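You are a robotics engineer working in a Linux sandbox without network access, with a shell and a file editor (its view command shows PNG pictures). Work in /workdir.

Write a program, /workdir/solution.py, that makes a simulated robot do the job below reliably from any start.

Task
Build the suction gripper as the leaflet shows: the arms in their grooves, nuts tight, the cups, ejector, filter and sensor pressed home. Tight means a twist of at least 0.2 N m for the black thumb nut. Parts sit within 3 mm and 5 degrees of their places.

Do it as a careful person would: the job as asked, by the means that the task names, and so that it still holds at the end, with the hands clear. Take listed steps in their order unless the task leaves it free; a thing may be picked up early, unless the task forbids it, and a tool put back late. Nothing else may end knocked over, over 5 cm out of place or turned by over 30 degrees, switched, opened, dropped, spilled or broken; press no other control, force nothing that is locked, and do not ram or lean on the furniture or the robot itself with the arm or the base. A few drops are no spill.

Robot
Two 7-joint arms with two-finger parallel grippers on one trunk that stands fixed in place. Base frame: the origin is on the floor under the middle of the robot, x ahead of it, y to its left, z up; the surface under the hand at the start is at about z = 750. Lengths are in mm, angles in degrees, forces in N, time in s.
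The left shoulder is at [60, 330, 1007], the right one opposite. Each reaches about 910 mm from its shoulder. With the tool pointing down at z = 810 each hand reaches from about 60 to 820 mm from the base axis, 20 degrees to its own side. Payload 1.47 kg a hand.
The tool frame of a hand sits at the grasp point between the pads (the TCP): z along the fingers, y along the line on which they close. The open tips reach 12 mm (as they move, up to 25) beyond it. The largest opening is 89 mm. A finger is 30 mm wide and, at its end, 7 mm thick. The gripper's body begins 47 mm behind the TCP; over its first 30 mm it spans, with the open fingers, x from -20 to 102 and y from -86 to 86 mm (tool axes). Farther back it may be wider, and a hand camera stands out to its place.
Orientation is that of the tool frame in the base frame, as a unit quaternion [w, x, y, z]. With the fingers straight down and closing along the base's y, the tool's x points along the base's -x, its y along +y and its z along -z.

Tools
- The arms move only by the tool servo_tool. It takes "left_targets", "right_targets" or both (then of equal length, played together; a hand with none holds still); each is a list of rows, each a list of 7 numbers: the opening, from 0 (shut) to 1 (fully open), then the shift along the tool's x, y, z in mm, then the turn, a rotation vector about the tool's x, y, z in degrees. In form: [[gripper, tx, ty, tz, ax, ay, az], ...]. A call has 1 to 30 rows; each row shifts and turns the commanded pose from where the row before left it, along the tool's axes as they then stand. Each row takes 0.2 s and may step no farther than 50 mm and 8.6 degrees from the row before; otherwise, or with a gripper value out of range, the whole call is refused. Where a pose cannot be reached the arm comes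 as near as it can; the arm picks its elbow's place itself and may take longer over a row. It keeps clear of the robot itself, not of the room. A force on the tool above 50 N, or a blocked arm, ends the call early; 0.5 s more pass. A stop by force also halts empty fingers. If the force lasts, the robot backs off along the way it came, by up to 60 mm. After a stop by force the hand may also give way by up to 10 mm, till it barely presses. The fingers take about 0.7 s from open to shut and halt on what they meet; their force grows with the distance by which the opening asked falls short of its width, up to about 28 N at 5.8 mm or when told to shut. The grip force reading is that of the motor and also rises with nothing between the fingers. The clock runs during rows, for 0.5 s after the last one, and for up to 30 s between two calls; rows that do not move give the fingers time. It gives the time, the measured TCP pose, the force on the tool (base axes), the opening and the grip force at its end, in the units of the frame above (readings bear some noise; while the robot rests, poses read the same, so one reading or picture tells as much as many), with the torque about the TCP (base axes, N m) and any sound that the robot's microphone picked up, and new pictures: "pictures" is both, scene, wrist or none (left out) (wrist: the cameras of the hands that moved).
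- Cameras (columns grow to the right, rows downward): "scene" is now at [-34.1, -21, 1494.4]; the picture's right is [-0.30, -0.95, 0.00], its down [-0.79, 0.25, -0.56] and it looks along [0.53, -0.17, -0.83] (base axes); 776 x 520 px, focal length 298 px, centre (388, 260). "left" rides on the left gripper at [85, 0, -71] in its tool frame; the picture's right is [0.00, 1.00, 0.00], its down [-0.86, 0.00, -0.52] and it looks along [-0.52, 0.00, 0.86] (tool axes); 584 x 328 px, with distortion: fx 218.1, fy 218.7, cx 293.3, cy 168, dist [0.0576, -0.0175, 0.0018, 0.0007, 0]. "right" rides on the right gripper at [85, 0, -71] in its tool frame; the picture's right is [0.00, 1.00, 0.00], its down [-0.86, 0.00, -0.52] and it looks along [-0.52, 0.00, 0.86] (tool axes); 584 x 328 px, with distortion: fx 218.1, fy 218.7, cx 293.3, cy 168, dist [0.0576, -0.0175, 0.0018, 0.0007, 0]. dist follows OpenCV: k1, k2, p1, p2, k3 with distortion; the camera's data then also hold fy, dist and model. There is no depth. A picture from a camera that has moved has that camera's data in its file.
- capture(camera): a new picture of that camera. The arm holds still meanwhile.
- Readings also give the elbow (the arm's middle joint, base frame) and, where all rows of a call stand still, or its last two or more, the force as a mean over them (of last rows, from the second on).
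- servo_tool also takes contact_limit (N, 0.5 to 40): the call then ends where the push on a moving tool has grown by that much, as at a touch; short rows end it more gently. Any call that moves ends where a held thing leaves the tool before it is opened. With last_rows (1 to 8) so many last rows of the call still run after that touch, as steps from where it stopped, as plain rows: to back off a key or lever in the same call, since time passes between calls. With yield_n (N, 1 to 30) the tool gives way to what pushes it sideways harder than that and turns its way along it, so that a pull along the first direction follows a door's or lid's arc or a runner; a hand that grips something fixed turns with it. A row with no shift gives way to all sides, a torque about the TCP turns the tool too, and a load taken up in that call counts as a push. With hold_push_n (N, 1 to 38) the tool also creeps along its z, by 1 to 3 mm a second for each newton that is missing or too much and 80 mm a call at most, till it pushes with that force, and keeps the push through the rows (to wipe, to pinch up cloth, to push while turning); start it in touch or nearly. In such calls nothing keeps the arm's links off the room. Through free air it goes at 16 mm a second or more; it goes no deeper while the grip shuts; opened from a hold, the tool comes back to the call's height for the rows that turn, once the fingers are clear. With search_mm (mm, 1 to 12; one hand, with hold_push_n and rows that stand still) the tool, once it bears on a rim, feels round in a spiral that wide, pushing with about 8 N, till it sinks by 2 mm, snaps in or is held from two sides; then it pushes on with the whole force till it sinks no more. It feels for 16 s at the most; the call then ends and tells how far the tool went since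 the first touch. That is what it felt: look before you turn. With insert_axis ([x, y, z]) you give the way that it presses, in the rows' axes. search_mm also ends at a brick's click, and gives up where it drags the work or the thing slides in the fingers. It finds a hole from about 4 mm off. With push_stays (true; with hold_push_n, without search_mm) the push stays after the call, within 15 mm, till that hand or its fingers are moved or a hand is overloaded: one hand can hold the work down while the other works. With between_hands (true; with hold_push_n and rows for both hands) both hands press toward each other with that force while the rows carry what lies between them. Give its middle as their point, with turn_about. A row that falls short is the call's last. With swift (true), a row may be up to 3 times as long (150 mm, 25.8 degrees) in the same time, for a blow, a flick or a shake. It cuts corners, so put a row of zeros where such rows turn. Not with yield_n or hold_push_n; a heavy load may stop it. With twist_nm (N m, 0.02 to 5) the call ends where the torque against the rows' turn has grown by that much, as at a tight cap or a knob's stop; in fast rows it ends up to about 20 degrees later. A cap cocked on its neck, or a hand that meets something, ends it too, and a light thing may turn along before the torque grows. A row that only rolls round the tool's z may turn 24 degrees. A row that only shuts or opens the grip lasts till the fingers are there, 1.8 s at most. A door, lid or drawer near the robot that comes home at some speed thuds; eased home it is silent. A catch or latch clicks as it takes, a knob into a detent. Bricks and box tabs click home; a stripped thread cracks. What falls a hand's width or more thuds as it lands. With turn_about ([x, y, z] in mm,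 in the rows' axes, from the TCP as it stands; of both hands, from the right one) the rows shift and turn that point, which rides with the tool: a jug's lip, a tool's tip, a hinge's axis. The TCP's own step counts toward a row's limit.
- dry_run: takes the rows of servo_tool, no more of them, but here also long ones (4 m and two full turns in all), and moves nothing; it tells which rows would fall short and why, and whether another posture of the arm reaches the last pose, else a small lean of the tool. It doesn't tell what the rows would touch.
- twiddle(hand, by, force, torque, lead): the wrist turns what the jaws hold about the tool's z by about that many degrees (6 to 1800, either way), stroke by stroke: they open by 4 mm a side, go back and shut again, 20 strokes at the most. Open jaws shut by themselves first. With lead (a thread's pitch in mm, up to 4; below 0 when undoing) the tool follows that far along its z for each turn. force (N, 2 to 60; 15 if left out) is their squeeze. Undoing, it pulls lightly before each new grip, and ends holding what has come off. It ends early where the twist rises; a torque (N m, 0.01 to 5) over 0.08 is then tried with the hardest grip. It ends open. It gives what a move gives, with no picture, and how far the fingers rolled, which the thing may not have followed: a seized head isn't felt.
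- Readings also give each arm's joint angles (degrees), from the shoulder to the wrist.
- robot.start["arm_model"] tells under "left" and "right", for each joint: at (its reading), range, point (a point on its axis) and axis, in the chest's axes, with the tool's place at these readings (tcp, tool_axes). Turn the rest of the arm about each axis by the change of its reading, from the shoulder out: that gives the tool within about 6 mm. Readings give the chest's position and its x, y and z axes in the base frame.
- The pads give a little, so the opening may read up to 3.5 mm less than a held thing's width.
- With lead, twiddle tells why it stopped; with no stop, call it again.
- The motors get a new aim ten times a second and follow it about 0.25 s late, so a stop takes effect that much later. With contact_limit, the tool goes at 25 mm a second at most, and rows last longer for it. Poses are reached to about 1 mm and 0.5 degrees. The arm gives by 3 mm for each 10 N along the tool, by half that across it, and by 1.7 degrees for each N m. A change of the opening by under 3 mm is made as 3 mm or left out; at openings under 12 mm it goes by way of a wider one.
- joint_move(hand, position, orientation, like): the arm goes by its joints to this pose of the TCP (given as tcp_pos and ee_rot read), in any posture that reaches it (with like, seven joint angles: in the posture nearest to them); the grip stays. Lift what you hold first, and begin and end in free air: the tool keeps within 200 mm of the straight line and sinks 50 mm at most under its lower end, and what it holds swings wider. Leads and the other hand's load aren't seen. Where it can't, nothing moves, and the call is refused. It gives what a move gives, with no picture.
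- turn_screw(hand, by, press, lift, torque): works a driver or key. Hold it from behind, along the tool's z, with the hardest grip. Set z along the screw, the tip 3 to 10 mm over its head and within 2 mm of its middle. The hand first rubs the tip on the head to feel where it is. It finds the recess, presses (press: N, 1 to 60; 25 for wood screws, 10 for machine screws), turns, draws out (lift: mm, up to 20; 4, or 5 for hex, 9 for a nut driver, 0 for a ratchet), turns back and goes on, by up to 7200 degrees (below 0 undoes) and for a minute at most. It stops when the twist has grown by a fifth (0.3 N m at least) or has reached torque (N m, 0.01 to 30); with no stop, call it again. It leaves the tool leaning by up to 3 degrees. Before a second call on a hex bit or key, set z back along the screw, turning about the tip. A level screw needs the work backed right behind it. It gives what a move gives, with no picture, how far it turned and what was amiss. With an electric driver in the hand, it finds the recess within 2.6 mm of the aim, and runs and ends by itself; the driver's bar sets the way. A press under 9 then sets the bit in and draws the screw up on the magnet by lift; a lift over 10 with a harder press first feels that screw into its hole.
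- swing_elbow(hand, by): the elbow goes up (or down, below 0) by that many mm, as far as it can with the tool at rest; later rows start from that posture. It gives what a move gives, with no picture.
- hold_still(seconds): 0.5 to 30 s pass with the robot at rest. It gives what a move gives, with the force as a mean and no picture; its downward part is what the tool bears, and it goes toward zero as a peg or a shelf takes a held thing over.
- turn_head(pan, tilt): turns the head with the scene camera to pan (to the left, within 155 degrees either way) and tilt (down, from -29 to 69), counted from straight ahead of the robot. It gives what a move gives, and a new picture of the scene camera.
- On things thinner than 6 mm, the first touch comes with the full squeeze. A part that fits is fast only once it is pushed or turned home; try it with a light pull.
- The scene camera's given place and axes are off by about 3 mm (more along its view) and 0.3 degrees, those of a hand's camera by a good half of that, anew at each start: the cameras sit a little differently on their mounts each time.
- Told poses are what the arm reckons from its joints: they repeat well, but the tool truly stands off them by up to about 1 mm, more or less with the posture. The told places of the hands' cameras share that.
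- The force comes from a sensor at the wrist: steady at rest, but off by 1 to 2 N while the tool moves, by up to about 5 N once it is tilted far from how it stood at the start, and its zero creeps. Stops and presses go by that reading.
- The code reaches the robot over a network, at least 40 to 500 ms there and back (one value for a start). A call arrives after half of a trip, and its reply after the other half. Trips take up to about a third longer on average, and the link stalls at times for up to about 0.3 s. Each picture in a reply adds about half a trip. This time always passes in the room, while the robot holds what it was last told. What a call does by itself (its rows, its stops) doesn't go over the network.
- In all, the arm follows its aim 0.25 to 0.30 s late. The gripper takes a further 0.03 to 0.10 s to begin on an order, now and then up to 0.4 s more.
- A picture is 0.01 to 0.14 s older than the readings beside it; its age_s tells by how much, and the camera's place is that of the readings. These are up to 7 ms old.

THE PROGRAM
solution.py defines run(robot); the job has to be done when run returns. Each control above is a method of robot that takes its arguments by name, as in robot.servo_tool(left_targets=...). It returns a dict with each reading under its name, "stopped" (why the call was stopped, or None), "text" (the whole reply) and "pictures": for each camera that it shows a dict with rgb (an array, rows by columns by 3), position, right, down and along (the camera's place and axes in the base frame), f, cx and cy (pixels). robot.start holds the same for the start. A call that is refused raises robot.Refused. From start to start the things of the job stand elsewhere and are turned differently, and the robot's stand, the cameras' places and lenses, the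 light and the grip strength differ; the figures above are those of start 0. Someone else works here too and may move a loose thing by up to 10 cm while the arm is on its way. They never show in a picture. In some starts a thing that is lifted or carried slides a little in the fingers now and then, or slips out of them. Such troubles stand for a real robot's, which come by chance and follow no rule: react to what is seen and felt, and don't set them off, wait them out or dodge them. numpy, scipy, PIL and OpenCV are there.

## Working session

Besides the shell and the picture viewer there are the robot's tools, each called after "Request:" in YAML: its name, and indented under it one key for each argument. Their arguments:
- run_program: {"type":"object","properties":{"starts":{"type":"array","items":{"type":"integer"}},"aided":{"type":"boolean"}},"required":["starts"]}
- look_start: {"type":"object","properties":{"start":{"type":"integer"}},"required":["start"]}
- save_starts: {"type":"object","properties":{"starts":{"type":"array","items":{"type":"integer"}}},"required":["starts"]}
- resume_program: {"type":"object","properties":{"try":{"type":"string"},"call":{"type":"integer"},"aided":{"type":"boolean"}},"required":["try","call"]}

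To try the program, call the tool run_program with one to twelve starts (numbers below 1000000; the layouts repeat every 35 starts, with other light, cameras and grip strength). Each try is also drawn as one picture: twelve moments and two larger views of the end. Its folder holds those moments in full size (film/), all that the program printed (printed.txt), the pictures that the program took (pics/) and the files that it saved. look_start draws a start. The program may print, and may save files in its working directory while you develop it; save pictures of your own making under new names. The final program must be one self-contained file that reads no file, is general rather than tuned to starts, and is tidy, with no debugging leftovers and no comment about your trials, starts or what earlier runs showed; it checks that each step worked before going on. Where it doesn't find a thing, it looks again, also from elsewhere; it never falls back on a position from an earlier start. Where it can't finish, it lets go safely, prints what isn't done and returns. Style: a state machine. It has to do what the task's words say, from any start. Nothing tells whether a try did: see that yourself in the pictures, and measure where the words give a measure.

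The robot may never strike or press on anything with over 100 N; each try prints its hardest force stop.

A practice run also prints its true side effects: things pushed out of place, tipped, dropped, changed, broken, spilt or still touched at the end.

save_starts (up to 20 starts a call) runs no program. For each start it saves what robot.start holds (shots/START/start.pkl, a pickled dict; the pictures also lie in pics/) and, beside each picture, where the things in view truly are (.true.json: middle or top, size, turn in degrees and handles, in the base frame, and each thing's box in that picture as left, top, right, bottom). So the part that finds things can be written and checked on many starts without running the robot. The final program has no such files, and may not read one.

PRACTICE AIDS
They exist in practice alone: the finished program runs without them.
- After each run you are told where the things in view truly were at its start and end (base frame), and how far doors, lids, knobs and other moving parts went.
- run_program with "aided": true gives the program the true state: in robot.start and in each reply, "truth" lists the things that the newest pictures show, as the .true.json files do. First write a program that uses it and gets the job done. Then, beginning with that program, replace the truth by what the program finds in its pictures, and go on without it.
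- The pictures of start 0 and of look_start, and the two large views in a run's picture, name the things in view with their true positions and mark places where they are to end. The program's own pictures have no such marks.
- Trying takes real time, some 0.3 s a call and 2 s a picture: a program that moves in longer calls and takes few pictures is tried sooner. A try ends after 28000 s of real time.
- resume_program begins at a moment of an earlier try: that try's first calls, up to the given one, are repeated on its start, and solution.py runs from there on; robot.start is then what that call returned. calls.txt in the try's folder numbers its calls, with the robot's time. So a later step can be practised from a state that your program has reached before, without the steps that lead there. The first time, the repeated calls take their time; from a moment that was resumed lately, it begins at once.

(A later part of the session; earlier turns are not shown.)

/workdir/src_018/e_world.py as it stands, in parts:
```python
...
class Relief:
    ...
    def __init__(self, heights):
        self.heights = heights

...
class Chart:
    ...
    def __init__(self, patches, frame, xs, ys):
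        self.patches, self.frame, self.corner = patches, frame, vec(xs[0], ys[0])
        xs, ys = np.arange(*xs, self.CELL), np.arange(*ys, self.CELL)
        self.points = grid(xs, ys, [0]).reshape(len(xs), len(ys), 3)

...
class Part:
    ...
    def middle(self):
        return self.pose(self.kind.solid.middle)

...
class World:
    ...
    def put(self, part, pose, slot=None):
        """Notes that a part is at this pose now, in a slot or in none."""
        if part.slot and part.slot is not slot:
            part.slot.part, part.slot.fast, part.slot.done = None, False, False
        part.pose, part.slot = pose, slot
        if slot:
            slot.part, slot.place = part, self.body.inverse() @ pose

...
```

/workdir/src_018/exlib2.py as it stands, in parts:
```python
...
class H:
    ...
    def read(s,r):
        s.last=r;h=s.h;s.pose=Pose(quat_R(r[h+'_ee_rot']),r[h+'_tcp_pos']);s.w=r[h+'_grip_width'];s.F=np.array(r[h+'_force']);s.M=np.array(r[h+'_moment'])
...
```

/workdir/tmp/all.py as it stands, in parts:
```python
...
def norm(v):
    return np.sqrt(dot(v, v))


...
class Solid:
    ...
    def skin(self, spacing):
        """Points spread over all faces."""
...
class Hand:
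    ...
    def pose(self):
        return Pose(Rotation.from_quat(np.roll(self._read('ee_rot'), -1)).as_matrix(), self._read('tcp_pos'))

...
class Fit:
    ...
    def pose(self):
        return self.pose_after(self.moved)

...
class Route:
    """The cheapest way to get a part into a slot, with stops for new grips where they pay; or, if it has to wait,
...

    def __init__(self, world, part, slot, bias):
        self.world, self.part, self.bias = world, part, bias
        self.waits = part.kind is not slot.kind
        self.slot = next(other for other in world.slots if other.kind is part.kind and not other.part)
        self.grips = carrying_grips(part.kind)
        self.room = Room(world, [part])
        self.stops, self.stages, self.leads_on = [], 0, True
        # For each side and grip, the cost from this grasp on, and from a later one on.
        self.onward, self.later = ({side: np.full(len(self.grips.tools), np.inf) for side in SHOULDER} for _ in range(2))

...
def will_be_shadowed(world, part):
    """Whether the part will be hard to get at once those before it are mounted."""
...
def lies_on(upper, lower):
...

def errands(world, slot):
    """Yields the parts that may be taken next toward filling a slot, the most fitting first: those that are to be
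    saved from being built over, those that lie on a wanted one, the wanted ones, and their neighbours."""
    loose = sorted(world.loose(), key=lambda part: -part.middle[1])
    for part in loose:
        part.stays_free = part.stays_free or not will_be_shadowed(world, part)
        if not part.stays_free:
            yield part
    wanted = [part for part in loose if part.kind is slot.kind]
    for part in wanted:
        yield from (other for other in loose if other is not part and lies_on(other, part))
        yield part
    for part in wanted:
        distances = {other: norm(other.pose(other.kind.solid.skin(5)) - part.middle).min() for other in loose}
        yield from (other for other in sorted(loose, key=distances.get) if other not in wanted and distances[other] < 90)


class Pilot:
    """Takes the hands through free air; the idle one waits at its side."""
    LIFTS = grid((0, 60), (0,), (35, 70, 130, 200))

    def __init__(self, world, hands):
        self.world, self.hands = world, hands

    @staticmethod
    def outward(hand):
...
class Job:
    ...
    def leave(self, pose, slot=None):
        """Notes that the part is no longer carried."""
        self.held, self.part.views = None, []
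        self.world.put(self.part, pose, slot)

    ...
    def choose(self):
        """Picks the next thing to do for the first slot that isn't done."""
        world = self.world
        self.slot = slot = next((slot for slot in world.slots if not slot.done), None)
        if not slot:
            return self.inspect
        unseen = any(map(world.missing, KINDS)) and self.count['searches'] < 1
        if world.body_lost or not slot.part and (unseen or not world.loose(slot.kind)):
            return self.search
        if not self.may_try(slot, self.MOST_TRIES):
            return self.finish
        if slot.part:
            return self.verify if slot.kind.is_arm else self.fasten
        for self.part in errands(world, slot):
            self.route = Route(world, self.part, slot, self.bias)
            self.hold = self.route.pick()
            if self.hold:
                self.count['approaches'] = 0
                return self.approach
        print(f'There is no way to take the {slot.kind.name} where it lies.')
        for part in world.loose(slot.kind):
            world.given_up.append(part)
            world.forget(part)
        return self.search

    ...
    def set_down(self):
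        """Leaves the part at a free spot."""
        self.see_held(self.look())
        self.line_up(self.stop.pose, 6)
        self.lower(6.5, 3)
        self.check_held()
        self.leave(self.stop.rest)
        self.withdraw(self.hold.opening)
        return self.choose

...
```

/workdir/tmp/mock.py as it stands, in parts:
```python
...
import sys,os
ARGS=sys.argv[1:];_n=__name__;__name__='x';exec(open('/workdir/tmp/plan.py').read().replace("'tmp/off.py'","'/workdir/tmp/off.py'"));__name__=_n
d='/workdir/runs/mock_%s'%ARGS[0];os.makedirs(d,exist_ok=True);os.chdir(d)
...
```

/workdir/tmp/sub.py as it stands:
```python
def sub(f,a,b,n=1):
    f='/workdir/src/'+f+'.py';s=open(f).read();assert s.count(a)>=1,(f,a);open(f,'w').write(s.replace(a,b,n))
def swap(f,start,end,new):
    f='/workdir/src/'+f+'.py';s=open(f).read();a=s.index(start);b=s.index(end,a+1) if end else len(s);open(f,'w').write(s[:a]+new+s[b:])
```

```bash
cd /workdir; cat tmp/plan.py; cat src/e_world.py
```

```text
# offline planning on the 35 layouts with truth
exec(open('tmp/off.py').read())
def world_of(s,rng):
    W=World();W.board=W.body=Pose(pos=(*BODIES[s],758));W.leaflet=W.board.shifted(vec(185,0,-8))@LEAFLET_LEAN;W.lay_out()
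    for t in TRUTH0[s]:
        if t['name'] not in KIND_OF: continue
        k=KIND_OF[t['name']];c=t['centre']
        if k.is_arm: g=(*c,t['yaw']+90,0,t['tilt']*rng.choice((-1,1))) if t['tilt']>16 else (*c,t['yaw']+90,0,0)
        else: g=(*c,t['yaw']+90+180*rng.integers(2),t['tilt'],0)
        p=tumbled(k,np.array(g,float));gap=W.floor.gaps(p(k.solid.skin(2))).min()
        W.parts.append(Part(k,p.shifted(max(0,-gap)*Z)))
    return W
def say(h,kind):
    g=h.grip;return '%s lean%2.0f a%3.0f op%2.0f c%4.1f'%(h.side[0],angle(h.tool.axis,-Z),angle(g.axis,-Z),h.opening,h.cost)
if __name__=='__main__':
  t0=time.time()
  for k in KINDS: print(k.name,len(carrying_grips(k).tools),end='; ')
  print([len(p) for p in gripper_points(40)],time.time()-t0)
  for s in eval(sys.argv[1]):
    rng=np.random.default_rng(s+int(sys.argv[2]) if len(sys.argv)>2 else s);W=world_of(s,rng);print('layout',s,BODIES[s])
    for slot in W.slots[:int(os.environ.get("UPTO",15))]:
        if not W.loose(slot.kind): continue
        t0=time.time();out=['%-28s'%slot.name];worst=0
        for hop in range(7):
            for part in errands(W,slot):
                R=Route(W,part,slot,None);h=R.pick();goal=not R.waits
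                if h: break
                out.append('(none %s)'%part.middle.round())
            if not h: out.append('NO PICK');worst=99;W.put(W.loose(slot.kind)[0],W.seat(slot),slot);break
            worst=max(worst,h.cost+(0 if goal else 50))
            if not R.leads_on: out.append('RESCUE %s '%part.middle.round()+say(h,part.kind));worst=99;W.put(part,part.pose.shifted(across(R.free_spot()-part.middle,Z)+(750-part.pose(part.kind.solid.skin(2))[:,2].min())*Z));continue
            r=R.place(h.side,h.grip)
            if not r: out.append('NO PLACE');worst=99;W.put(W.loose(slot.kind)[0],W.seat(slot),slot);break
            stop,p=r;out.append(('' if goal else 'ASIDE '+part.kind.name)+' %s t%d '%(part.middle.round().astype(int),angle(part.pose.axis,Z))+say(h,part.kind)+' -> %s %2.0f'%('slot' if stop.slot is slot else 'sock' if stop.slot else 'rest%d'%angle(stop.pose.axis,Z),angle(p.tool.axis,-Z)))
            W.put(part,stop.rest,stop.slot)
            if stop.slot is slot: break
        part=slot.part;room=Room(W,[part])
        if slot.kind is NUT or slot.kind in FITTINGS:
            h=best_hold((turning_grips() if slot.kind is NUT else pressing_grips(slot.kind)).holds(room,part.pose,1))
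            out.append('F '+('%s%.0f'%(h.side[0],angle(h.tool.axis,-Z)) if h else 'NONE'));worst=max(worst,(h.cost*2 if h else 99))
        if worst>float(os.environ.get('MINC',0)): print('  ',' |'.join(out),'%.0fs'%(time.time()-t0),flush=True)

# ---------------------------------------------------------------- the world as it is known

class Relief:
    """The heights of things over the table, in square cells."""
    CELL, CORNER, SHAPE = 2.0, vec(100, -1000), (520, 1000)

    def __init__(self, heights):
        self.heights = heights

    @classmethod
    def level(cls, height):
        return cls(np.full(cls.SHAPE, height, np.float32))

    def cells(self, points):
        rows, columns = (np.clip(((points[..., i] - self.CORNER[i]) / self.CELL).astype(np.int32), 0, self.SHAPE[i] - 1)
                         for i in (0, 1))
        return rows * self.SHAPE[1] + columns

    def plus(self, things):
        heights = self.heights.copy()
        for solid, pose in things:
            points = pose(solid.skin(1.4))
            np.maximum.at(heights.ravel(), self.cells(points), points[:, 2].astype(np.float32))
        return Relief(heights)

    def widened(self, by):
        size = 2 * round(abs(by) / self.CELL) + 1
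        shape = cv2.getStructuringElement(cv2.MORPH_ELLIPSE if size < 22 else cv2.MORPH_RECT, (size, size))
        return Relief((cv2.dilate if by > 0 else cv2.erode)(self.heights, shape))

    def gaps(self, points):
        """How far each point is above the relief."""
        return points[..., 2] - self.heights.ravel()[self.cells(points)]


class Chart:
    """What several views show on level planes, in the cells of a frame, and where shapes fit it."""
    CELL = 4.0

    def __init__(self, patches, frame, xs, ys):
        self.patches, self.frame, self.corner = patches, frame, vec(xs[0], ys[0])
        xs, ys = np.arange(*xs, self.CELL), np.arange(*ys, self.CELL)
        self.points = grid(xs, ys, [0]).reshape(len(xs), len(ys), 3)

    def layer(self, height, image_of):
        total, weight = np.zeros(self.points.shape[:2]), np.full(self.points.shape[:2], 0.15)
        for patch in self.patches:
            pixels, depths = patch.view.project(self.frame(self.points + height * Z))
            seen = patch.view.frames(pixels) & (depths > 20) & (patch.look_up(patch.nearest, pixels) > depths - 25)
            worth = seen * (300 / np.maximum(depths, 200)) ** 2
            total += worth * patch.view.sample(image_of(patch), (pixels - patch.low) / patch.step)
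            weight += worth
        return (total / weight).astype(np.float32)

    def evidence(self, height, material, beside=()):
        """The evidence for a material; what looks like one of those beside it counts a little, too."""
        return self.layer(height, lambda patch: np.max(
            [patch.evidence(material), *[np.minimum(patch.evidence(other), 1) for other in beside]], 0))

    def places(self, shapes, yaws, apart=20, stance=Pose()):
        """Yields (score, pose) for the best places of a figure, the best first. shapes pairs layers with the
        rectangles (x0, x1, y0, y1, weight) that should lie on them; stance is how it stands over the plane."""
        best, turned = np.full(self.points.shape[:2], -np.inf), np.zeros(self.points.shape[:2])
        half = max(np.hypot(np.abs(box[:2]).max(), np.abs(box[2:4]).max()) for _, boxes in shapes for box in boxes)
        line = np.arange(-(half // self.CELL), half // self.CELL + 1) * self.CELL
        for yaw in yaws:
            x, y, _ = (grid(line, line, [0]) @ spin(2, yaw)).T
            score = 0
            for layer, boxes in shapes:
                masks = [(x >= x0) & (x <= x1) & (y >= y0) & (y <= y1) for x0, x1, y0, y1, _ in boxes]
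                kernel = sum(mask * box[4] / max(mask.sum(), 1) for mask, box in zip(masks, boxes))
                score = score + cv2.filter2D(layer, -1, kernel.reshape(len(line), -1), borderType=cv2.BORDER_CONSTANT)
            turned[score > best] = yaw
            best = np.maximum(best, score)
        while True:
            cell = np.unravel_index(best.argmax(), best.shape)
            yield best[cell], self.frame @ Pose(spin(2, turned[cell]), self.points[cell]) @ stance
            best[norm(self.points - self.points[cell]) < apart] = -np.inf

    def proposals(self, kind, fallen):
        """Yields (score, pose) for the places where a part may be, the best first. One that has fallen may also
        lie on other things, or lean on them."""
        stances = [(12, 0), (47, 0), (82, 0)][:3 if fallen else 1]
        half, streams = kind.solid.high[0], []
        if kind.is_arm and fallen:
            stances += [(12 + half * np.sin(np.radians(pitch)), pitch) for pitch in (14, 28, 42, 56)]
        for height, pitch in stances:
            stance = Pose(spin(1, pitch), height * Z)
            if not kind.is_arm:
                layer = self.evidence(height - 2, kind.colour, set(kind.solid.material))
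                streams.append(self.places([(layer, [(-7, 7, -7, 7, 1)])], [0], 20, stance))
                continue
            ends, shapes = stance(np.linspace(-half, half, 5 if pitch else 2)[:, None] * X), []
            for (x0, _, z0), (x1, _, z1) in itertools.pairwise(ends):
                layer = np.max([self.evidence((z0 + z1) / 2 + off, kind.colour) for off in (-8, 5)], 0)
                strips = (-7, 7, 1), (18, 26, -0.15), (-26, -18, -0.15)
                shapes.append((layer / (len(ends) - 1), [(x0, x1, *strip) for strip in strips]))
            streams.append(self.places(shapes, np.arange(0, 360, 6) if pitch else np.arange(0, 180, 4), 25, stance))
        return heapq.merge(*streams, key=lambda pair: -pair[0])


@dataclass(eq=False)
class Part:
    """A part whose place is known, with the views that have shown it there."""
    kind: Kind
    pose: Pose
    views: list = field(default_factory=list)
    slot: object = None
    stays_free: bool = False

    @property
    def middle(self):
        return self.pose(self.kind.solid.middle)

    @property
    def thing(self):
        return self.kind.solid, self.pose


@dataclass(eq=False)
class Slot:
    """A place for a part on the body, or on the arm in another slot."""
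    name: str
    kind: Kind
    seat: Pose
    entry: float            # how far above its seat the part first meets the stud, nipple or port
    slack: float            # how far above its seat it comes to rest unless it is pressed or turned
    snaps: bool = False     # whether it is a push fit
    carrier: object = None
    part: Part = None
    place: Pose = None      # where the part was seen, in the body's frame
    tried: bool = False     # whether a part has been brought to it
    fast: bool = False      # whether the part has been felt or heard to be home
    done: bool = False


def leaflet_slots():
    """The slots in the order in which the leaflet fills them."""
    sides = ('left', 'right', 'middle')
    arms = [Slot(f'{side} arm', kind, Pose(pos=(0, y, 67)), 27, 0)
            for side, kind, y in zip(sides, (LONG_ARM, LONG_ARM, SHORT_ARM), STUDS)]
    nuts = [Slot(f'{side} nut', NUT, Pose(pos=(0, y, 81)), 13, 5.3) for side, y in zip(sides, STUDS)]
    cups = [Slot(f'{end} cup of the {arm.name}', kind, Pose(pos=(sign * arm.kind.reach, 0, 35.7)), 9.3, 7.5, True, arm)
            for arm, kind in zip(arms, (BLUE_CUP, BLUE_CUP, ORANGE_CUP)) for end, sign in (('far', 1), ('near', -1))]
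    fittings = [Slot(kind.name, kind, Pose(pos=(*port, 67.4)), 10, 4.4, True) for kind, port in zip(FITTINGS, PORTS)]
    return arms + nuts + cups + fittings


def tumbled(kind, guesses):
    """Poses from rows of the part's middle, yaw, pitch and roll."""
    rot = spin(2, guesses[..., 3]) @ spin(1, guesses[..., 4]) @ spin(0, guesses[..., 5])
    return Pose(rot, guesses[..., :3] - rot @ kind.solid.middle)


def guess_of(kind, pose):
    middle = pose(kind.solid.middle)
    if kind.is_arm:
        return np.r_[middle, Rotation.from_matrix(np.array(pose.rot)).as_euler('ZYX', degrees=True)]
    return np.r_[middle, bearing(pose.axis), angle(pose.axis, Z), 0]


def at_rest(kind, guesses):
    """The guesses, each turned to the nearest way in which the part can lie on a level surface."""
    free, level = (5, 4) if kind.is_arm else (4, 5)
    rests = np.r_[kind.rests, np.negative(kind.rests)]
    guesses = guesses.copy()
    guesses[:, free] = rests[abs(guesses[:, free, None] - rests).argmin(1)]
    guesses[:, level] = 0
    return guesses


def bulk_of(kind):
    """The middle of what has the part's own colour."""
    bounds = kind.solid.bounds[kind.solid.material == kind.colour]
    return np.average(bounds.mean(2), 0, np.ptp(bounds, axis=2).prod(1))


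def all_ways(kind, place):
    """Guesses for the ways in which a part may lie with its bulk at a place."""
    if kind.is_arm:
        yaw, pitch, _ = guess_of(kind, place)[3:]
        ways = grid([yaw], [pitch], (0, 0, 0, 20, -20, 40, -40, 55, -55, 90, -90, 90, -90))
    else:
        ways = np.r_[grid([0, 90, 180], [0, 180], [0]), grid(np.arange(0, 360, 60), [30], [0]),
                     grid(np.arange(0, 360, 24), [rest for rest in kind.rests if 0 < rest < 180], [0])]
    guesses = np.c_[np.tile(place.pos, (len(ways), 1)), ways]
    guesses[:, :3] += tumbled(kind, guesses).rot @ (kind.solid.middle - bulk_of(kind))
    return guesses


def evolve(scores_of, guesses, scale, rounds, tidy=None):
    """The best row that is bred from the guesses. Each round keeps some rows and gives each a brood, shifted and
    turned at random by so much."""
    random = np.random.default_rng(0)
    best, scores = guesses, np.zeros(len(guesses))
    for keep, brood, shift, twist in rounds:
        best = best[np.argsort(-scores, kind='stable')[:keep]]
        rows = np.repeat(best, brood, 0)
        child = np.arange(len(rows)) % brood > 0
        noise = random.normal(size=rows.shape) * (random.random(rows.shape) < 0.65)
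        rows += noise * scale * np.repeat((shift, twist), 3) * child[:, None]
        if tidy:
            tidy(rows, child[:, None] & (random.random((len(rows), 2)) < (0.45, 0.65)))
        scores = scores_of(rows).reshape(len(best), brood)
        best, scores = rows.reshape(len(best), brood, 6)[np.arange(len(best)), scores.argmax(1)], scores.max(1)
    return best[scores.argmax()]


def quality_of(witnesses, pose):
    """The mean evidence for a pose: about 2 where a part is there, under 0.5 where it isn't."""
    evidence, area = np.sum([witness.judge(pose) for witness in witnesses], 0)
    return evidence / max(area, 150)


class World:
    """Where the board, the body and the parts are, as the pictures have shown."""
    WIDE = ((48, 7, 5.0, 10), (16, 18, 4.0, 10), (9, 26, 2.8, 7), (5, 40, 2.0, 5), (3, 50, 1.3, 3.5),
            (2, 60, 0.8, 2.2), (1, 80, 0.5, 1.4), (1, 80, 0.3, 1.0))
    CLOSE = ((6, 40, 2.0, 5), (6, 30, 1.3, 3.5), (4, 30, 1.0, 2.5), *WIDE[5:])
    NARROW = ((999, 1, 0, 0), (12, 16, 3, 3), (6, 24, 2, 2), (3, 36, 1.2, 1.2), (2, 40, 0.7, 0.7), (1, 60, 0.4, 0.4), (1, 60, 0.2, 0.2))
    SHADES = 0.5, 1.0       # by how much the log brightness of a part may sink under the hand
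    WORK_AREA = (-420, 270), (-540, 540)
    BRINK = 245.0                       # nearer to the robot than this, the table's edge mimics parts
    OUTLINED = 0.45                     # the share of its edges that shows a part to be there
    THERE, STILL_THERE = 0.6, 0.3       # the qualities that show a part somewhere, and where it is expected

    def __init__(self):
        self.board = self.body = self.leaflet = self.floor = self.cloths = None
        self.bench = self.firm_bench = Relief.level(TABLE_TOP + 130)
        self.body_lost = False
        self.parts, self.slots = [], leaflet_slots()
        self.given_up = []      # parts that a close look hasn't borne out, or that couldn't be got at
        self.sockets = [Slot('socket', None, Pose(pos=(-90, y, 3)), 9, 0) for y in SOCKETS]

    def seat(self, slot):
        if slot in self.sockets:
            return self.board @ slot.seat
        if slot.carrier:
            return self.body @ (slot.carrier.place if slot.carrier.part else slot.carrier.seat) @ slot.seat
        return self.body @ slot.seat

    def mounted(self):
        return [slot for slot in self.slots if slot.part]

    def loose(self, kind=None):
        return [part for part in self.parts if part.slot not in self.slots and kind in (None, part.kind)]
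< truncated lines 289-338 >
...p=2) for view in views], self.board, (130, 330), (-400, 400))
        foot = [(0, 16, -205, 205, -3), (-16, 0, -205, 205, 3), (0, 16, 215, 240, 1), (0, 16, -240, -215, 1),
                (0, 16, 180, 205, -1), (0, 16, -205, -180, -1)]
        _, pose = next(chart.places([(chart.layer(-BOARD_THICKNESS, self.bareness), foot)], np.arange(-10, 11)))
        fit = Fit([(LEAFLET, LEAFLET_LEAN)], pose.shifted(-BOARD_THICKNESS * Z), (4, 4, 0.01, 0.01, 0.01, 1), chart.patches)
        self.leaflet = fit.solved().pose @ LEAFLET_LEAN

    def body_fit(self, views, shift, twist):
        arms = [slot for slot in self.mounted() if slot.kind.is_arm]
        rest = self.things([BODY] + [slot.part for slot in arms])
        level = Pose(self.board.rot @ spin(2, bearing(self.board.rot.T @ self.body.rot[:, 0])),
                     vec(*self.body.pos[:2], self.board.pos[2]))
        return Fit([(BODY, Pose())] + [(slot.kind.solid, slot.place) for slot in arms], level,
                   (shift, shift, 0.6, 0.1, 0.1, twist), [Patch(view, rest, step=2) for view in views])

    def follow_body(self, views):
        """Corrects the body's pose, if the views show it near there."""
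        fit = self.body_fit(views, 2, 0.7).solved((7, 5, 3, 2, 2))
        if fit.support > 0.4:
            self.move_body(fit.pose)
        return fit.support > 0.4

    def follow_board(self, views):
        patches = [Patch(view, self.things([KIT_BOARD]), step=2) for view in views]
        self.board = Fit([(KIT_BOARD, Pose())], self.board, (1.2, 1.2, 0.3, 0.02, 0.02, 0.05), patches).solved().pose

    def follow_arm(self, slot, views):
        """Corrects how a mounted arm lies in its groove."""
        patches = [Patch(view, self.things([slot.part]), step=2) for view in views]
        fit = Fit([(slot.kind.solid, Pose())], slot.part.pose, (0.4, 0.4, 0.2, 0.2, 0.15, 1), patches).solved()
        if fit.support > 0.4:
            self.put(slot.part, fit.pose, slot)

    def follow_part(self, slot, views):
        """Corrects the pose of the part in a slot; tells whether the views show it there."""
        part, seat = slot.part, self.seat(slot)
        self.put(part, seat, slot)
        heights = np.unique([0, slot.slack, slot.entry / 2, slot.entry])
        if slot.kind.is_arm:
            guesses, spread = grid([0], [0], np.r_[heights, 5], [0], (0, -5, 5), (0, -5, 5)), vec(0.6, 0.6, 1, 1, 1, 2)
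        else:
            guesses, spread = grid([0], [0], heights, (0, -10, 10), (0, -10, 10), [0]), vec(0.5, 0.5, 3, 3, 3, 0.01)
        pose, quality = self.trace(part, views, Fit([(slot.kind.solid, Pose())], seat, spread), guesses)
        self.put(part, pose, slot)
        return quality + 4 * max(self.outlined(part, views).support - 0.35, 0) > self.STILL_THERE

    def find_seated(self, slot, views):
        """Looks whether a part that has gone missing sits in this slot."""
        self.parts.append(Part(slot.kind, self.seat(slot)))
        self.put(self.parts[-1], self.seat(slot), slot)
        if not self.follow_part(slot, views) or self.astray(slot):
            self.forget(slot.part)

    def misfit(self, slot):
        """How far the part in a slot is shifted and turned from its seat."""
        off = self.seat(slot).inverse() @ slot.part.pose
        return off.pos, norm(turn_of(off.rot)) if slot.kind.is_arm else angle(off.axis, Z)

    def sits_well(self, slot, most_shift, most_turn):
        shift, turned_by = self.misfit(slot)
        return norm(shift) < most_shift and turned_by < most_turn

    def astray(self, slot):
        """Whether the part lies so that it can't be on its stud or nipple, or in its port."""
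        shift, turned_by = self.misfit(slot)
        return norm(across(shift, Z)) > 3 or turned_by > 14

    def find_body(self, views):
        """Looks for the body all over the board."""
        rest = self.things([BODY] + [slot.part for slot in self.mounted()])
        chart = Chart([Patch(view, rest, step=2) for view in views], self.board, (-300, 260), (-350, 350))
        shapes = [(chart.evidence(67, SILVER), [(-16, 16, -130, 130, 2)]),
                  (chart.evidence(12, PLATE), [(30, 62, -86, 86, 1), (-50, -30, -86, 86, 1)]),
                  (chart.evidence(67, BLOCK), [(22, 40, 44, 68, 0.5), (-40, -22, 44, 68, 0.5)])]
        before = self.body
        self.move_body(next(chart.places(shapes, np.arange(-45, 46, 3)))[1])
        fit = self.body_fit(views, 5, 2).solved((5, 4, 3, 2))
        self.move_body(fit.pose if fit.support > 0.4 else before)
        return fit.support > 0.4

    def map_bench(self, views):
        """Finds the board, the body and the leaflet exactly, and how the cameras truly sit on the hands."""
        if not self.find_board(views):
            return False
        for view in views + views:
            view.balance(self.things())
        rest = self.things([KIT_BOARD])
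        board = Fit([(KIT_BOARD, Pose())], self.board, (5, 5, 0.4, 0.03, 0.03, 1.5),
                    [Patch(view, rest, step=2) for view in views])
        self.board = board.solved((8, 6, 4, 3)).pose
        if not self.find_body(views):
            return False
        body = self.body_fit(views, 5, 2)
        cameras, jaw_fits = {}, []
        for hand in dict.fromkeys(view.hand for view in views):
            cameras[hand] = Fit([], CAMERA_MOUNT, (1.2, 1.2, 2.2, 0.2, 0.2, 0.2))
            patches = [Patch(view, self.things(), step=2, jaws_hide=False) for view in views if view.hand is hand]
            jaw_fits.append(Fit([(fingers(patches[0].view.width), Pose())], Pose(), (0.2, 0.1, 0.2, 0.01, 0.01, 0.01),
                                patches[:3], carried=True))
        fit_edges([board, body, *jaw_fits], (8, 6, 4, 3, 2, 2), cameras)
        self.board, self.body = board.pose, body.pose
        self.find_leaflet(views)
        self.lay_out()
        return board.support > 0.35 and body.support > 0.35

    def lay_out(self):
        """Works out the heights of what parts can lie on, of all that stands still, and of that without the cloth's fringe."""
        table = Relief.level(self.board.pos[2] - BOARD_THICKNESS)
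        self.floor = table.plus([(Solid([PANEL, *RESTS]), self.board)])
        self.cloths = table.plus([(Solid(SURROUNDINGS.boxes[1:], SURROUNDINGS.cones), self.board)])
        self.bench, self.firm_bench = (relief.plus([(KIT_BOARD, self.board), (LEAFLET, self.leaflet)])
                                       for relief in (self.cloths, self.cloths.widened(-18)))
        Solid.skin.cache_clear()

    def best_views(self, views, point, count):
        """The views that show a point largest and with least in its way."""
        worth = []
        for view in views:
            pixels, depths = view.project(point + grid((-9, 9), (-9, 9), (0, 9)))
            seen = view.frames(pixels, 3) & (depths > 40)
            for solid, pose in (jaws(round(view.width)), view.tool), (BODY, self.body):
                seen &= solid.cast(pose, view.camera.pos, view.rays(pixels))[0] > depths - 15
            worth.append(seen.mean() ** 2 / depths.mean() ** 2 if seen.mean() > 0.4 else 0)
        return [views[i] for i in np.argsort(worth)[::-1][:count] if worth[i]]

    def witnesses(self, kind, poses, margin, views, part=None, shades=()):
        around, things = poses(kind.solid.hull(margin)).reshape(-1, 3), self.things([part])
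        return [Witness(view, things, kind.solid, around, 2200 if kind.is_arm else 1100, shades) for view in views]

    def settle(self, kind, guesses, views, part=None, rounds=WIDE):
        """The pose near the guesses at which a loose part best accounts for the views, and its quality."""
        witnesses = self.witnesses(kind, tumbled(kind, guesses), 2 * rounds[0][2] + 2, views, part)
        underside = kind.solid.skin(5)
        floors = self.floor.plus([(Solid(BODY.boxes[:1]), self.body)]), self.relief([part])

        def gaps_of(rows):
            """How far the part is over the floor or, if that is nearer, over the tops of other things."""
            points = tumbled(kind, rows)(underside)
            low, high = (floor.gaps(points).min(-1) for floor in floors)
            return np.where(abs(high) < low - 8, high, low)

        def tidy(rows, chosen):
            rested, dropped = chosen.T
            rows[rested] = at_rest(kind, rows[rested])
            rows[dropped, 2] -= gaps_of(rows[dropped])

        def scores_of(rows):
            total = sum(witness.judge(tumbled(kind, rows))[0] for witness in witnesses)
            askew = np.minimum(norm(at_rest(kind, rows) - rows) / 5, 1) ** 2
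            gaps = gaps_of(rows)
            buried = np.maximum(-gaps - 1, 0) + np.maximum(-self.bench.gaps(rows[:, :3]), 0)
            return total - abs(total) * (0.03 * askew + 0.02 * np.log1p((gaps / 1.5) ** 2) + 0.02 * buried)

        scale = vec(1, 1, 0.7, 0.25, 0.2, 1.5) if kind.is_arm else vec(1, 1, 0.7, 1.3, 0.8, 0)
        pose = tumbled(kind, evolve(scores_of, guesses, scale, rounds, tidy))
        return pose, quality_of(witnesses, pose)

    def trace(self, part, views, fit, guesses):
        """Follows a part that is held or mounted by the moves of a fit, not far beyond the guesses for them, and
        only if the edges bear that out. Gives its pose and the pose's quality."""
        things = self.things([part])
        low, high = guesses.min(0) - 2 * fit.spread, guesses.max(0) + 2 * fit.spread
        witnesses = self.witnesses(part.kind, fit.pose_after(guesses), 5, views, part, self.SHADES)
        area = sum(witness.judge(fit.pose)[1] for witness in witnesses)

        def scores_of(rows):
            total = sum(witness.judge(fit.pose_after(rows))[0] for witness in witnesses)
            return total - 0.05 * area * np.log1p((rows / fit.spread) ** 2).sum(-1)

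        row = evolve(scores_of, guesses, np.minimum(fit.spread, (1, 1, 1, 2, 2, 2)), self.NARROW,
                     lambda rows, _: np.clip(rows, low, high, out=rows))
        around = fit.pose_after(np.array([0 * row, row]))(part.kind.solid.hull(8)).reshape(-1, 3)
        fit.patches = [Patch(view, things, around) for view in views]
        moved = copy.copy(fit)
        moved.moved, moved.spread = row, np.maximum(fit.spread, abs(row) / 2)
        if moved.solved((2.5, 2, 2)).support > fit.solved((2.5, 2, 2)).support + 0.02 * norm(row / fit.spread) - 0.04:
            fit = moved
        return fit.pose, quality_of(witnesses, fit.pose)

    def outlined(self, part, views):
        """The fit of a part to the edges alone, which also show where it glares or mirrors."""
        patches = [Patch(view, self.things([part]), part.pose(part.kind.solid.hull(8))) for view in views]
        return Fit([(part.kind.solid, Pose())], part.pose, (1, 1, 0.3, 1, 1, 1), patches, Pose(pos=part.middle)).solved()

    def stands_out(self, part, views, least):
        """Whether a part has a vivid colour, or this share of its edges shows: cloth and shadows can look like the others."""
        return part.kind.colour in (BLUE, ORANGE, RED, GREEN) or self.outlined(part, views).support > least

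    def is_borne(self, kind, pose, relief, most):
        """Whether a part would be on the table, with the relief close under it; an arm, under both its halves."""
        skin, middle = kind.solid.skin(5), pose(kind.solid.middle)
        gaps = relief.gaps(pose(skin))
        halves = (skin[:, 0] > 0, skin[:, 0] < 0) if kind.is_arm else (...,)
        return middle[0] > self.BRINK and self.bench.gaps(middle) > -12 and all(gaps[half].min() < most for half in halves)

    def refresh(self, part, view):
        """Corrects a loose part's pose from a close view, if that shows it near there."""
        kind = part.kind
        bulk = Pose(part.pose.rot, part.pose(bulk_of(kind)))
        known = np.tile(guess_of(kind, part.pose), (6, 1))
        pose, quality = self.settle(kind, np.r_[known, all_ways(kind, bulk)], [view], part)
        if quality < self.THERE:
            fit = self.outlined(part, [view])
            if fit.support > self.OUTLINED:
                self.put(part, fit.pose, part.slot)
            return fit.support > self.OUTLINED
        stayed = norm(pose(bulk_of(kind)) - bulk.pos) < 6
        part.views = [view] + (part.views[:3] if stayed else [])
        end_for_end = pose @ Pose().turned(spin(1, 180), bulk_of(kind))
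        rivals = [guess_of(kind, rival) for rival in (pose, end_for_end, part.pose if stayed else pose)]
        pose, _ = self.settle(kind, np.array(2 * rivals), part.views, part, self.CLOSE)
        self.put(part, pose, part.slot if norm(pose.pos - part.pose.pos) < 6 else None)
        return self.stands_out(part, [view], 0.27)

    def weed(self, views):
        """Forgets the loose parts that the views show not to be at their places."""
        for part in self.loose():
            chosen = self.best_views(views, part.middle, 2)
            if (chosen and quality_of(self.witnesses(part.kind, part.pose, 2, chosen, part), part.pose) < -0.5
                    and self.outlined(part, chosen).support < self.OUTLINED):
                self.forget(part)

    def detect(self, views, fallen=False, leniency=0):
        """Looks in the views for the parts whose places aren't known. What has led the hand astray before counts
        for less, till leniency makes up for that."""
        chart = Chart([Patch(view, self.things(), step=2) for view in views], self.board, *self.WORK_AREA)
        for kind in filter(self.missing, KINDS):
            relief = self.cloths.plus(self.things([SURROUNDINGS, LEAFLET])).widened(8)
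            found, budget = [], self.missing(kind) + 14 + 10 * (fallen + leniency)
            for score, place in chart.proposals(kind, fallen):
                if score < (0.1 if self.missing(kind) > 0 else 0.6) or not budget:
                    break
                taken = [norm(part.pose(part.kind.solid.skin(5)) - place.pos).min() for part in self.parts]
                fits = min(taken, default=99) > 9 and self.is_borne(kind, place @ Pose(pos=-kind.solid.middle), relief, 20)
                chosen = fits and self.best_views(views, place.pos, 4)
                if not chosen:
                    continue
                budget -= 1
                pose, quality = self.settle(kind, all_ways(kind, place), chosen)
                part = Part(kind, pose, chosen)
                doubts = sum(other.kind is kind and norm(other.middle - part.middle) < 25 for other in self.given_up)
                quality -= 0.5 * max(doubts - leniency, 0)
                if (quality > self.THERE and self.is_borne(kind, pose, relief, 16)
                        and self.stands_out(part, chosen, 0.5 - 0.04 * leniency)):
                    found.append((quality, part))
                    self.parts.append(part)
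            for _, part in sorted(found, key=lambda pair: pair[0])[:max(0, -self.missing(kind))]:
                self.parts.remove(part)
```

```bash
cd /workdir; sed -n 285,340p src/e_world.py; python - <<'E'
exec(open('/workdir/tmp/sub.py').read())
swap('f_plan','def errands(world, slot):','class Pilot:','''def errands(world, slot):
    """Yields (part, whether it has to wait) for what may be taken next toward filling a slot, the most fitting first.
    Parts that are to be saved from being built over come before the wanted ones. What lies on one of either comes
    before it, and what lies beside it after it."""
    loose = sorted(world.loose(), key=lambda part: -part.middle[1])
    for part in loose:
        part.stays_free = part.stays_free or not will_be_shadowed(world, part)
    threatened = [part for part in loose if not part.stays_free and part.kind is not slot.kind]
    wanted = sorted((part for part in loose if part.kind is slot.kind), key=lambda part: part.stays_free)
    for group in threatened, wanted:
        for part in group:
            for other in [other for other in loose if other is not part and lies_on(other, part)] + [part]:
                yield other, group is threatened or other not in wanted
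        for part in group:
            distances = {other: norm(other.pose(other.kind.solid.skin(5)) - part.middle).min() for other in loose}
            for other in sorted(loose, key=distances.get):
                if other not in group and distances[other] < 90 and not other.put_aside:
                    yield other, True


''')
sub('f_plan','''    def __init__(self, world, part, slot, bias):
        self.world, self.part, self.bias = world, part, bias
        self.waits = part.kind is not slot.kind
''','''    def __init__(self, world, part, waits, bias):
        self.world, self.part, self.waits, self.bias = world, part, waits, bias
''')
sub('g_job','''        for self.part in errands(world, slot):
            self.route = Route(world, self.part, slot, self.bias)''','''        for self.part, waits in errands(world, slot):
            self.route = Route(world, self.part, waits, self.bias)''')
sub('e_world','''    stays_free: bool = False
''','''    stays_free: bool = False    # whether it is known to stay within reach as the gripper grows
    put_aside: bool = False
''')
sub('g_job','''        self.leave(self.stop.rest)
''','''        self.leave(self.stop.rest)
        self.part.put_aside = True
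''')
s=open('/workdir/tmp/plan.py').read()
s=s.replace('''for part in errands(W,slot):
                R=Route(W,part,slot,None)''','''for part,waits in errands(W,slot):
                R=Route(W,part,waits,None)''').replace("W.put(part,stop.rest,stop.slot)\n","W.put(part,stop.rest,stop.slot);part.put_aside=True\n")
open('/workdir/tmp/plan.py','w').write(s)
E
(MINC=45 timeout 560 python tmp/plan.py 'range(0,35,2)' 0 > tmp/plan_a.txt 2>&1 &  MINC=45 timeout 560 python tmp/plan.py 'range(1,35,2)' 0 > tmp/plan_b.txt 2>&1; wait); cat tmp/plan_a.txt tmp/plan_b.txt | cut -c1-420
```

```text
        chart = Chart([Patch(view, [], step=2) for view in views], Pose(pos=(0, 0, TABLE_TOP + BOARD_THICKNESS)),
                      (200, 1000), (-750, 750))
        x0, x1, y0, y1 = PANEL[:4]
        rims = [(x0, x0 + 20, y0, y1, -1), (x0 - 20, x0, y0, y1, 1), (x1 - 20, x1, y0, y1, -1), (x1, x1 + 20, y0, y1, 1),
                (x0, x1, y0, y0 + 20, -1), (x0, x1, y0 - 20, y0, 1), (x0, x1, y1 - 20, y1, -1), (x0, x1, y1, y1 + 20, 1)]
        score, pose = next(chart.places([(chart.layer(0, self.bareness), rims)], np.arange(-20, 21, 2)))
        if score > 1.3:
            self.board = self.body = pose
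        return score > 1.3

    def find_leaflet(self, views):
        """Looks behind the board for the leaflet's foot."""
        chart = Chart([Patch(view, self.things([LEAFLET]), step=2) for view in views], self.board, (130, 330), (-400, 400))
        foot = [(0, 16, -205, 205, -3), (-16, 0, -205, 205, 3), (0, 16, 215, 240, 1), (0, 16, -240, -215, 1),
                (0, 16, 180, 205, -1), (0, 16, -205, -180, -1)]
        _, pose = next(chart.places([(chart.layer(-BOARD_THICKNESS, self.bareness), foot)], np.arange(-10, 11)))
        fit = Fit([(LEAFLET, LEAFLET_LEAN)], pose.shifted(-BOARD_THICKNESS * Z), (4, 4, 0.01, 0.01, 0.01, 1), chart.patches)
        self.leaflet = fit.solved().pose @ LEAFLET_LEAN

    def body_fit(self, views, shift, twist):
        arms = [slot for slot in self.mounted() if slot.kind.is_arm]
        rest = self.things([BODY] + [slot.part for slot in arms])
        level = Pose(self.board.rot @ spin(2, bearing(self.board.rot.T @ self.body.rot[:, 0])),
                     vec(*self.body.pos[:2], self.board.pos[2]))
        return Fit([(BODY, Pose())] + [(slot.kind.solid, slot.place) for slot in arms], level,
                   (shift, shift, 0.6, 0.1, 0.1, twist), [Patch(view, rest, step=2) for view in views])

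    def follow_body(self, views):
        """Corrects the body's pose, if the views show it near there."""
        fit = self.body_fit(views, 2, 0.7).solved((7, 5, 3, 2, 2))
        if fit.support > 0.4:
            self.move_body(fit.pose)
        return fit.support > 0.4

    def follow_board(self, views):
        patches = [Patch(view, self.things([KIT_BOARD]), step=2) for view in views]
        self.board = Fit([(KIT_BOARD, Pose())], self.board, (1.2, 1.2, 0.3, 0.02, 0.02, 0.05), patches).solved().pose

    def follow_arm(self, slot, views):
        """Corrects how a mounted arm lies in its groove."""
        patches = [Patch(view, self.things([slot.part]), step=2) for view in views]
        fit = Fit([(slot.kind.solid, Pose())], slot.part.pose, (0.4, 0.4, 0.2, 0.2, 0.15, 1), patches).solved()
        if fit.support > 0.4:
            self.put(slot.part, fit.pose, slot)

    def follow_part(self, slot, views):
        """Corrects the pose of the part in a slot; tells whether the views show it there."""
        part, seat = slot.part, self.seat(slot)
        self.put(part, seat, slot)
        heights = np.unique([0, slot.slack, slot.entry / 2, slot.entry])
        if slot.kind.is_arm:
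            guesses, spread = grid([0], [0], np.r_[heights, 5], [0], (0, -5, 5), (0, -5, 5)), vec(0.6, 0.6, 1, 1, 1, 2)
        else:
            guesses, spread = grid([0], [0], heights, (0, -10, 10), (0, -10, 10), [0]), vec(0.5, 0.5, 3, 3, 3, 0.01)
        pose, quality = self.trace(part, views, Fit([(slot.kind.solid, Pose())], seat, spread), guesses)
        self.put(part, pose, slot)
blue cup 1394; orange cup 1135; ejector 1424; sensor 1374; long arm 1480; short arm 1071; thumb nut 1253; filter 1501; [494, 696, 20] 4.194626331329346
layout 0 [ 640. -170.]
   left arm                     |ASIDE blue cup [742 -78 774] t0 r lean15 a 15 op52 c17.3 -> rest0 15 |ASIDE blue cup [ 752 -263  774] t0 r lean15 a 15 op52 c17.2 -> rest0 15 | [707 -22 768] t90 l lean60 a 30 op27 c36.2 -> rest0 30 | [320 200 772] t0 r lean 0 a  0 op42 c 2.8 -> slot  0 19s
layout 2 [ 640. -170.]
layout 4 [ 640. -120.]
   left arm                     |ASIDE blue cup [750 -77 774] t0 r lean30 a 30 op52 c16.8 -> rest0 30 |ASIDE sensor [ 528 -245  770] t90 r lean30 a 60 op46 c32.4 -> sock 60 |ASIDE ejector [ 607 -288  767] t90 r lean60 a 30 op29 c32.1 -> sock 30 | [655 200 788] t0 l lean 0 a  0 op31 c 5.3 -> slot  0 16s
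layout 6 [ 690. -170.]
   left arm                     |ASIDE blue cup [ 839 -136  766] t0 r lean30 a 30 op52 c24.2 -> rest0 30 |ASIDE blue cup [ 796 -233  774] t0 r lean15 a 15 op52 c23.9 -> rest0 15 |ASIDE ejector [ 642 -333  767] t90 r lean45 a 45 op40 c28.4 -> sock 45 | [728 154 788] t0 l lean15 a 15 op42 c 6.4 -> slot 15 12s
layout 8 [ 640. -120.]
   left arm                     |ASIDE blue cup [ 792 -222  766] t0 r lean15 a 15 op52 c16.4 -> rest0 15 | [655 200 788] t0 l lean 0 a  0 op42 c 2.8 -> slot  0 7s
   far cup of the left arm      |RESCUE [ 816. -130.  771.] r lean34 a165 op52 c 4.8 | [400   0 771] t156 r lean36 a120 op52 c32.9 -> rest95 25 | [400   0 763] t83 r lean53 a 30 op52 c16.4 -> slot 30 15s
layout 10 [640. -70.]
   left arm                     |ASIDE ejector [ 551 -128  767] t90 r lean45 a 45 op40 c28.1 -> sock 45 | [723 297 780] t0 l lean15 a 15 op31 c 8.8 -> slot 15 8s
layout 12 [640. -20.]
   left arm                     |ASIDE blue cup [739 -60 774] t0 r lean15 a 15 op52 c16.3 -> rest0 15 |ASIDE blue cup [ 784 -126  766] t0 r lean15 a 15 op52 c16.2 -> rest0 15 | [655 300 788] t0 l lean 0 a  0 op42 c 2.6 -> slot  0 8s
layout 14 [ 640. -120.]
layout 16 [ 640. -120.]
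   left arm                     |ASIDE blue cup [540 -13 774] t0 l lean 0 a  0 op52 c14.4 -> rest0  0 | [655 200 788] t0 l lean 0 a  0 op42 c 2.8 -> slot  0 4s
layout 18 [ 640. -120.]
   left arm                     |ASIDE blue cup [ 791 -193  766] t0 r lean15 a 15 op52 c16.3 -> rest0 15 |ASIDE blue cup [ 546 -236  774] t0 r lean 0 a  0 op52 c14.7 -> rest0  0 |ASIDE ejector [ 747 -267  767] t90 r lean 0 a 90 op40 c29.9 -> rest90  0 | [653 237 788] t0 l lean 0 a  0 op42 c 2.9 -> slot  0 16s
layout 20 [ 690. -120.]
   left arm                     |ASIDE ejector [ 595 -186  767] t90 r lean45 a 45 op40 c27.7 -> sock 45 |ASIDE blue cup [ 807 -229  774] t0 r lean30 a 30 op52 c23.7 -> rest0 30 | [769 248 780] t0 l lean15 a 15 op31 c 8.8 -> slot 15 8s
layout 22 [ 640. -170.]
   left arm                     |ASIDE ejector [ 548 -177  767] t90 r lean 6 a 90 op29 c32.9 -> rest90  6 | [655 150 788] t0 l lean15 a 15 op42 c 6.5 -> slot 15 11s
layout 24 [ 640. -120.]
   left arm                     |ASIDE blue cup [739 -20 774] t0 l lean15 a 15 op52 c15.5 -> rest0 15 |ASIDE ejector [ 739 -270  767] t90 r lean45 a 45 op40 c28.2 -> sock 45 | [686 233 780] t0 l lean 0 a  0 op42 c 2.7 -> slot  0 6s
layout 26 [640. -70.]
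layout 28 [640. -20.]
   left arm                     |ASIDE ejector [732 -73 767] t90 r lean15 a 75 op40 c29.6 -> rest90 16 | [630 342 783] t27 l lean13 a 15 op42 c26.4 -> rest0 15 | [320 220 772] t0 r lean15 a 15 op42 c 6.6 -> slot 15 13s
layout 30 [640. -70.]
layout 32 [ 640. -120.]
   left arm                     |RESCUE [ 726. -169.  767.] r lean 0 a 90 op68 c 2.9 | [729  48 780] t0 r lean30 a 30 op42 c20.0 -> rest0 30 | [671 238 788] t0 l lean 0 a  0 op42 c 2.8 -> slot  0 6s
blue cup 1394; orange cup 1135; ejector 1424; sensor 1374; long arm 1480; short arm 1071; thumb nut 1253; filter 1501; [494, 696, 20] 4.286868095397949
layout 1 [ 640. -120.]
   left arm                     |ASIDE blue cup [ 769 -157  774] t0 r lean30 a 30 op52 c16.4 -> rest0 30 | [717 237 780] t0 l lean 0 a  0 op42 c 3.7 -> slot  0 10s
layout 3 [640. -20.]
   left arm                     |ASIDE blue cup [750  79 774] t0 l lean15 a 15 op52 c14.8 -> rest0 15 |ASIDE ejector [543 -32 767] t90 l lean45 a 45 op40 c29.5 -> sock 45 | [655 300 788] t0 l lean 0 a  0 op42 c 2.6 -> slot  0 13s
layout 5 [640. -70.]
   left arm                     |ASIDE ejector [536  43 767] t90 r lean60 a 30 op40 c25.5 -> sock 30 |ASIDE blue cup [753  18 774] t0 l lean15 a 15 op52 c14.9 -> rest0 15 | [642 274 788] t0 l lean 0 a  0 op42 c 2.7 -> slot  0 13s
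layout 7 [640. -70.]
   left arm                     |ASIDE blue cup [757  35 774] t0 l lean15 a 15 op52 c14.8 -> rest0 15 |ASIDE sensor [ 529 -117  770] t90 r lean31 a 60 op46 c33.4 -> sock 60 | [669 299 780] t0 l lean 0 a  0 op27 c 9.7 -> slot  0 14s
layout 9 [ 640. -120.]
   left arm                     |ASIDE ejector [ 805 -107  759] t90 r lean30 a 60 op40 c34.4 -> rest90 31 | [625 156 788] t0 l lean 0 a  0 op42 c 3.0 -> slot  0 13s
layout 11 [ 640. -120.]
   left arm                     |ASIDE ejector [ 759 -220  767] t90 r lean 0 a 90 op40 c30.2 -> rest90  6 | [635 273 773] t48 l lean18 a 30 op27 c30.4 -> rest0 30 | [320 170 772] t0 r lean 0 a  0 op42 c 2.9 -> slot  0 12s
layout 13 [640. -70.]
   left arm                     |ASIDE blue cup [745 -27 774] t0 l lean15 a 15 op52 c16.1 -> rest0 15 | [655 250 788] t0 l lean 0 a  0 op42 c 2.7 -> slot  0 8s
   right arm                    |ASIDE short arm [662 150 787] t54 l lean39 a 15 op42 c22.5 -> rest0 15 | [655 126 788] t0 r lean15 a 15 op27 c20.0 -> slot 15 3s
layout 15 [ 640. -120.]
   left arm                     |ASIDE blue cup [ 787 -182  766] t0 r lean15 a 15 op52 c16.2 -> rest0 15 | [626 228 788] t0 l lean 0 a  0 op42 c 2.7 -> slot  0 5s
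layout 17 [ 640. -120.]
   left arm                     |ASIDE blue cup [793 -23 766] t0 l lean30 a 30 op52 c16.1 -> rest0 30 |ASIDE ejector [ 733 -226  767] t90 r lean 0 a 90 op40 c33.4 -> rest90  6 | [655 200 788] t0 l lean 0 a  0 op31 c 5.3 -> slot  0 13s
layout 19 [640.  30.]
   left arm                     |ASIDE blue cup [817 -74 771] t155 r lean33 a150 op52 c40.6 -> rest95 55 | [632 395 788] t0 l lean 0 a  0 op31 c 5.2 -> slot  0 9s
layout 21 [640. -70.]
   left arm                     |ASIDE blue cup [ 795 -173  766] t0 r lean30 a 30 op52 c16.8 -> rest0 30 | [616 279 788] t0 l lean 0 a  0 op42 c 2.7 -> slot  0 7s
layout 23 [640. -70.]
   left arm                     |ASIDE blue cup [ 792 -116  764] t85 r lean40 a 45 op37 c33.5 -> rest0 45 | [639 289 780] t0 l lean 0 a  0 op42 c 2.8 -> slot  0 5s
layout 25 [640. -20.]
   left arm                     |ASIDE blue cup [762 -96 774] t0 l lean30 a 30 op52 c16.4 -> rest0 30 | [633 319 789] t25 l lean26 a  0 op31 c 8.6 -> slot  0 5s
   ejector                      |(none [ 855. -252.  759.]) |NO PICK |F l6 1s
layout 27 [ 640. -120.]
   left arm                     |ASIDE blue cup [ 754 -162  774] t0 r lean15 a 15 op52 c15.8 -> rest0 15 |ASIDE ejector [ 736 -260  767] t90 r lean 0 a 90 op40 c34.8 -> rest90  6 |ASIDE short arm [671 178 788] t49 r lean34 a 15 op42 c19.1 -> rest0 15 | [655 200 788] t0 l lean 0 a  0 op42 c 2.8 -> slot  0 14s
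   sensor                       | [ 553 -416  770] t90 r lean20 a105 op31 c48.8 -> rest90 15 | [410   0 762] t90 r lean60 a 30 op46 c18.4 -> slot 30 |F r0 7s
layout 29 [690. -70.]
   left arm                     |ASIDE blue cup [850 -99 766] t0 r lean30 a 30 op52 c24.6 -> rest0 30 |ASIDE blue cup [ 867 -154  771] t149 r lean31 a120 op52 c36.9 -> rest83 37 | [717 286 780] t0 l lean 0 a  0 op42 c 4.7 -> slot  0 12s
```

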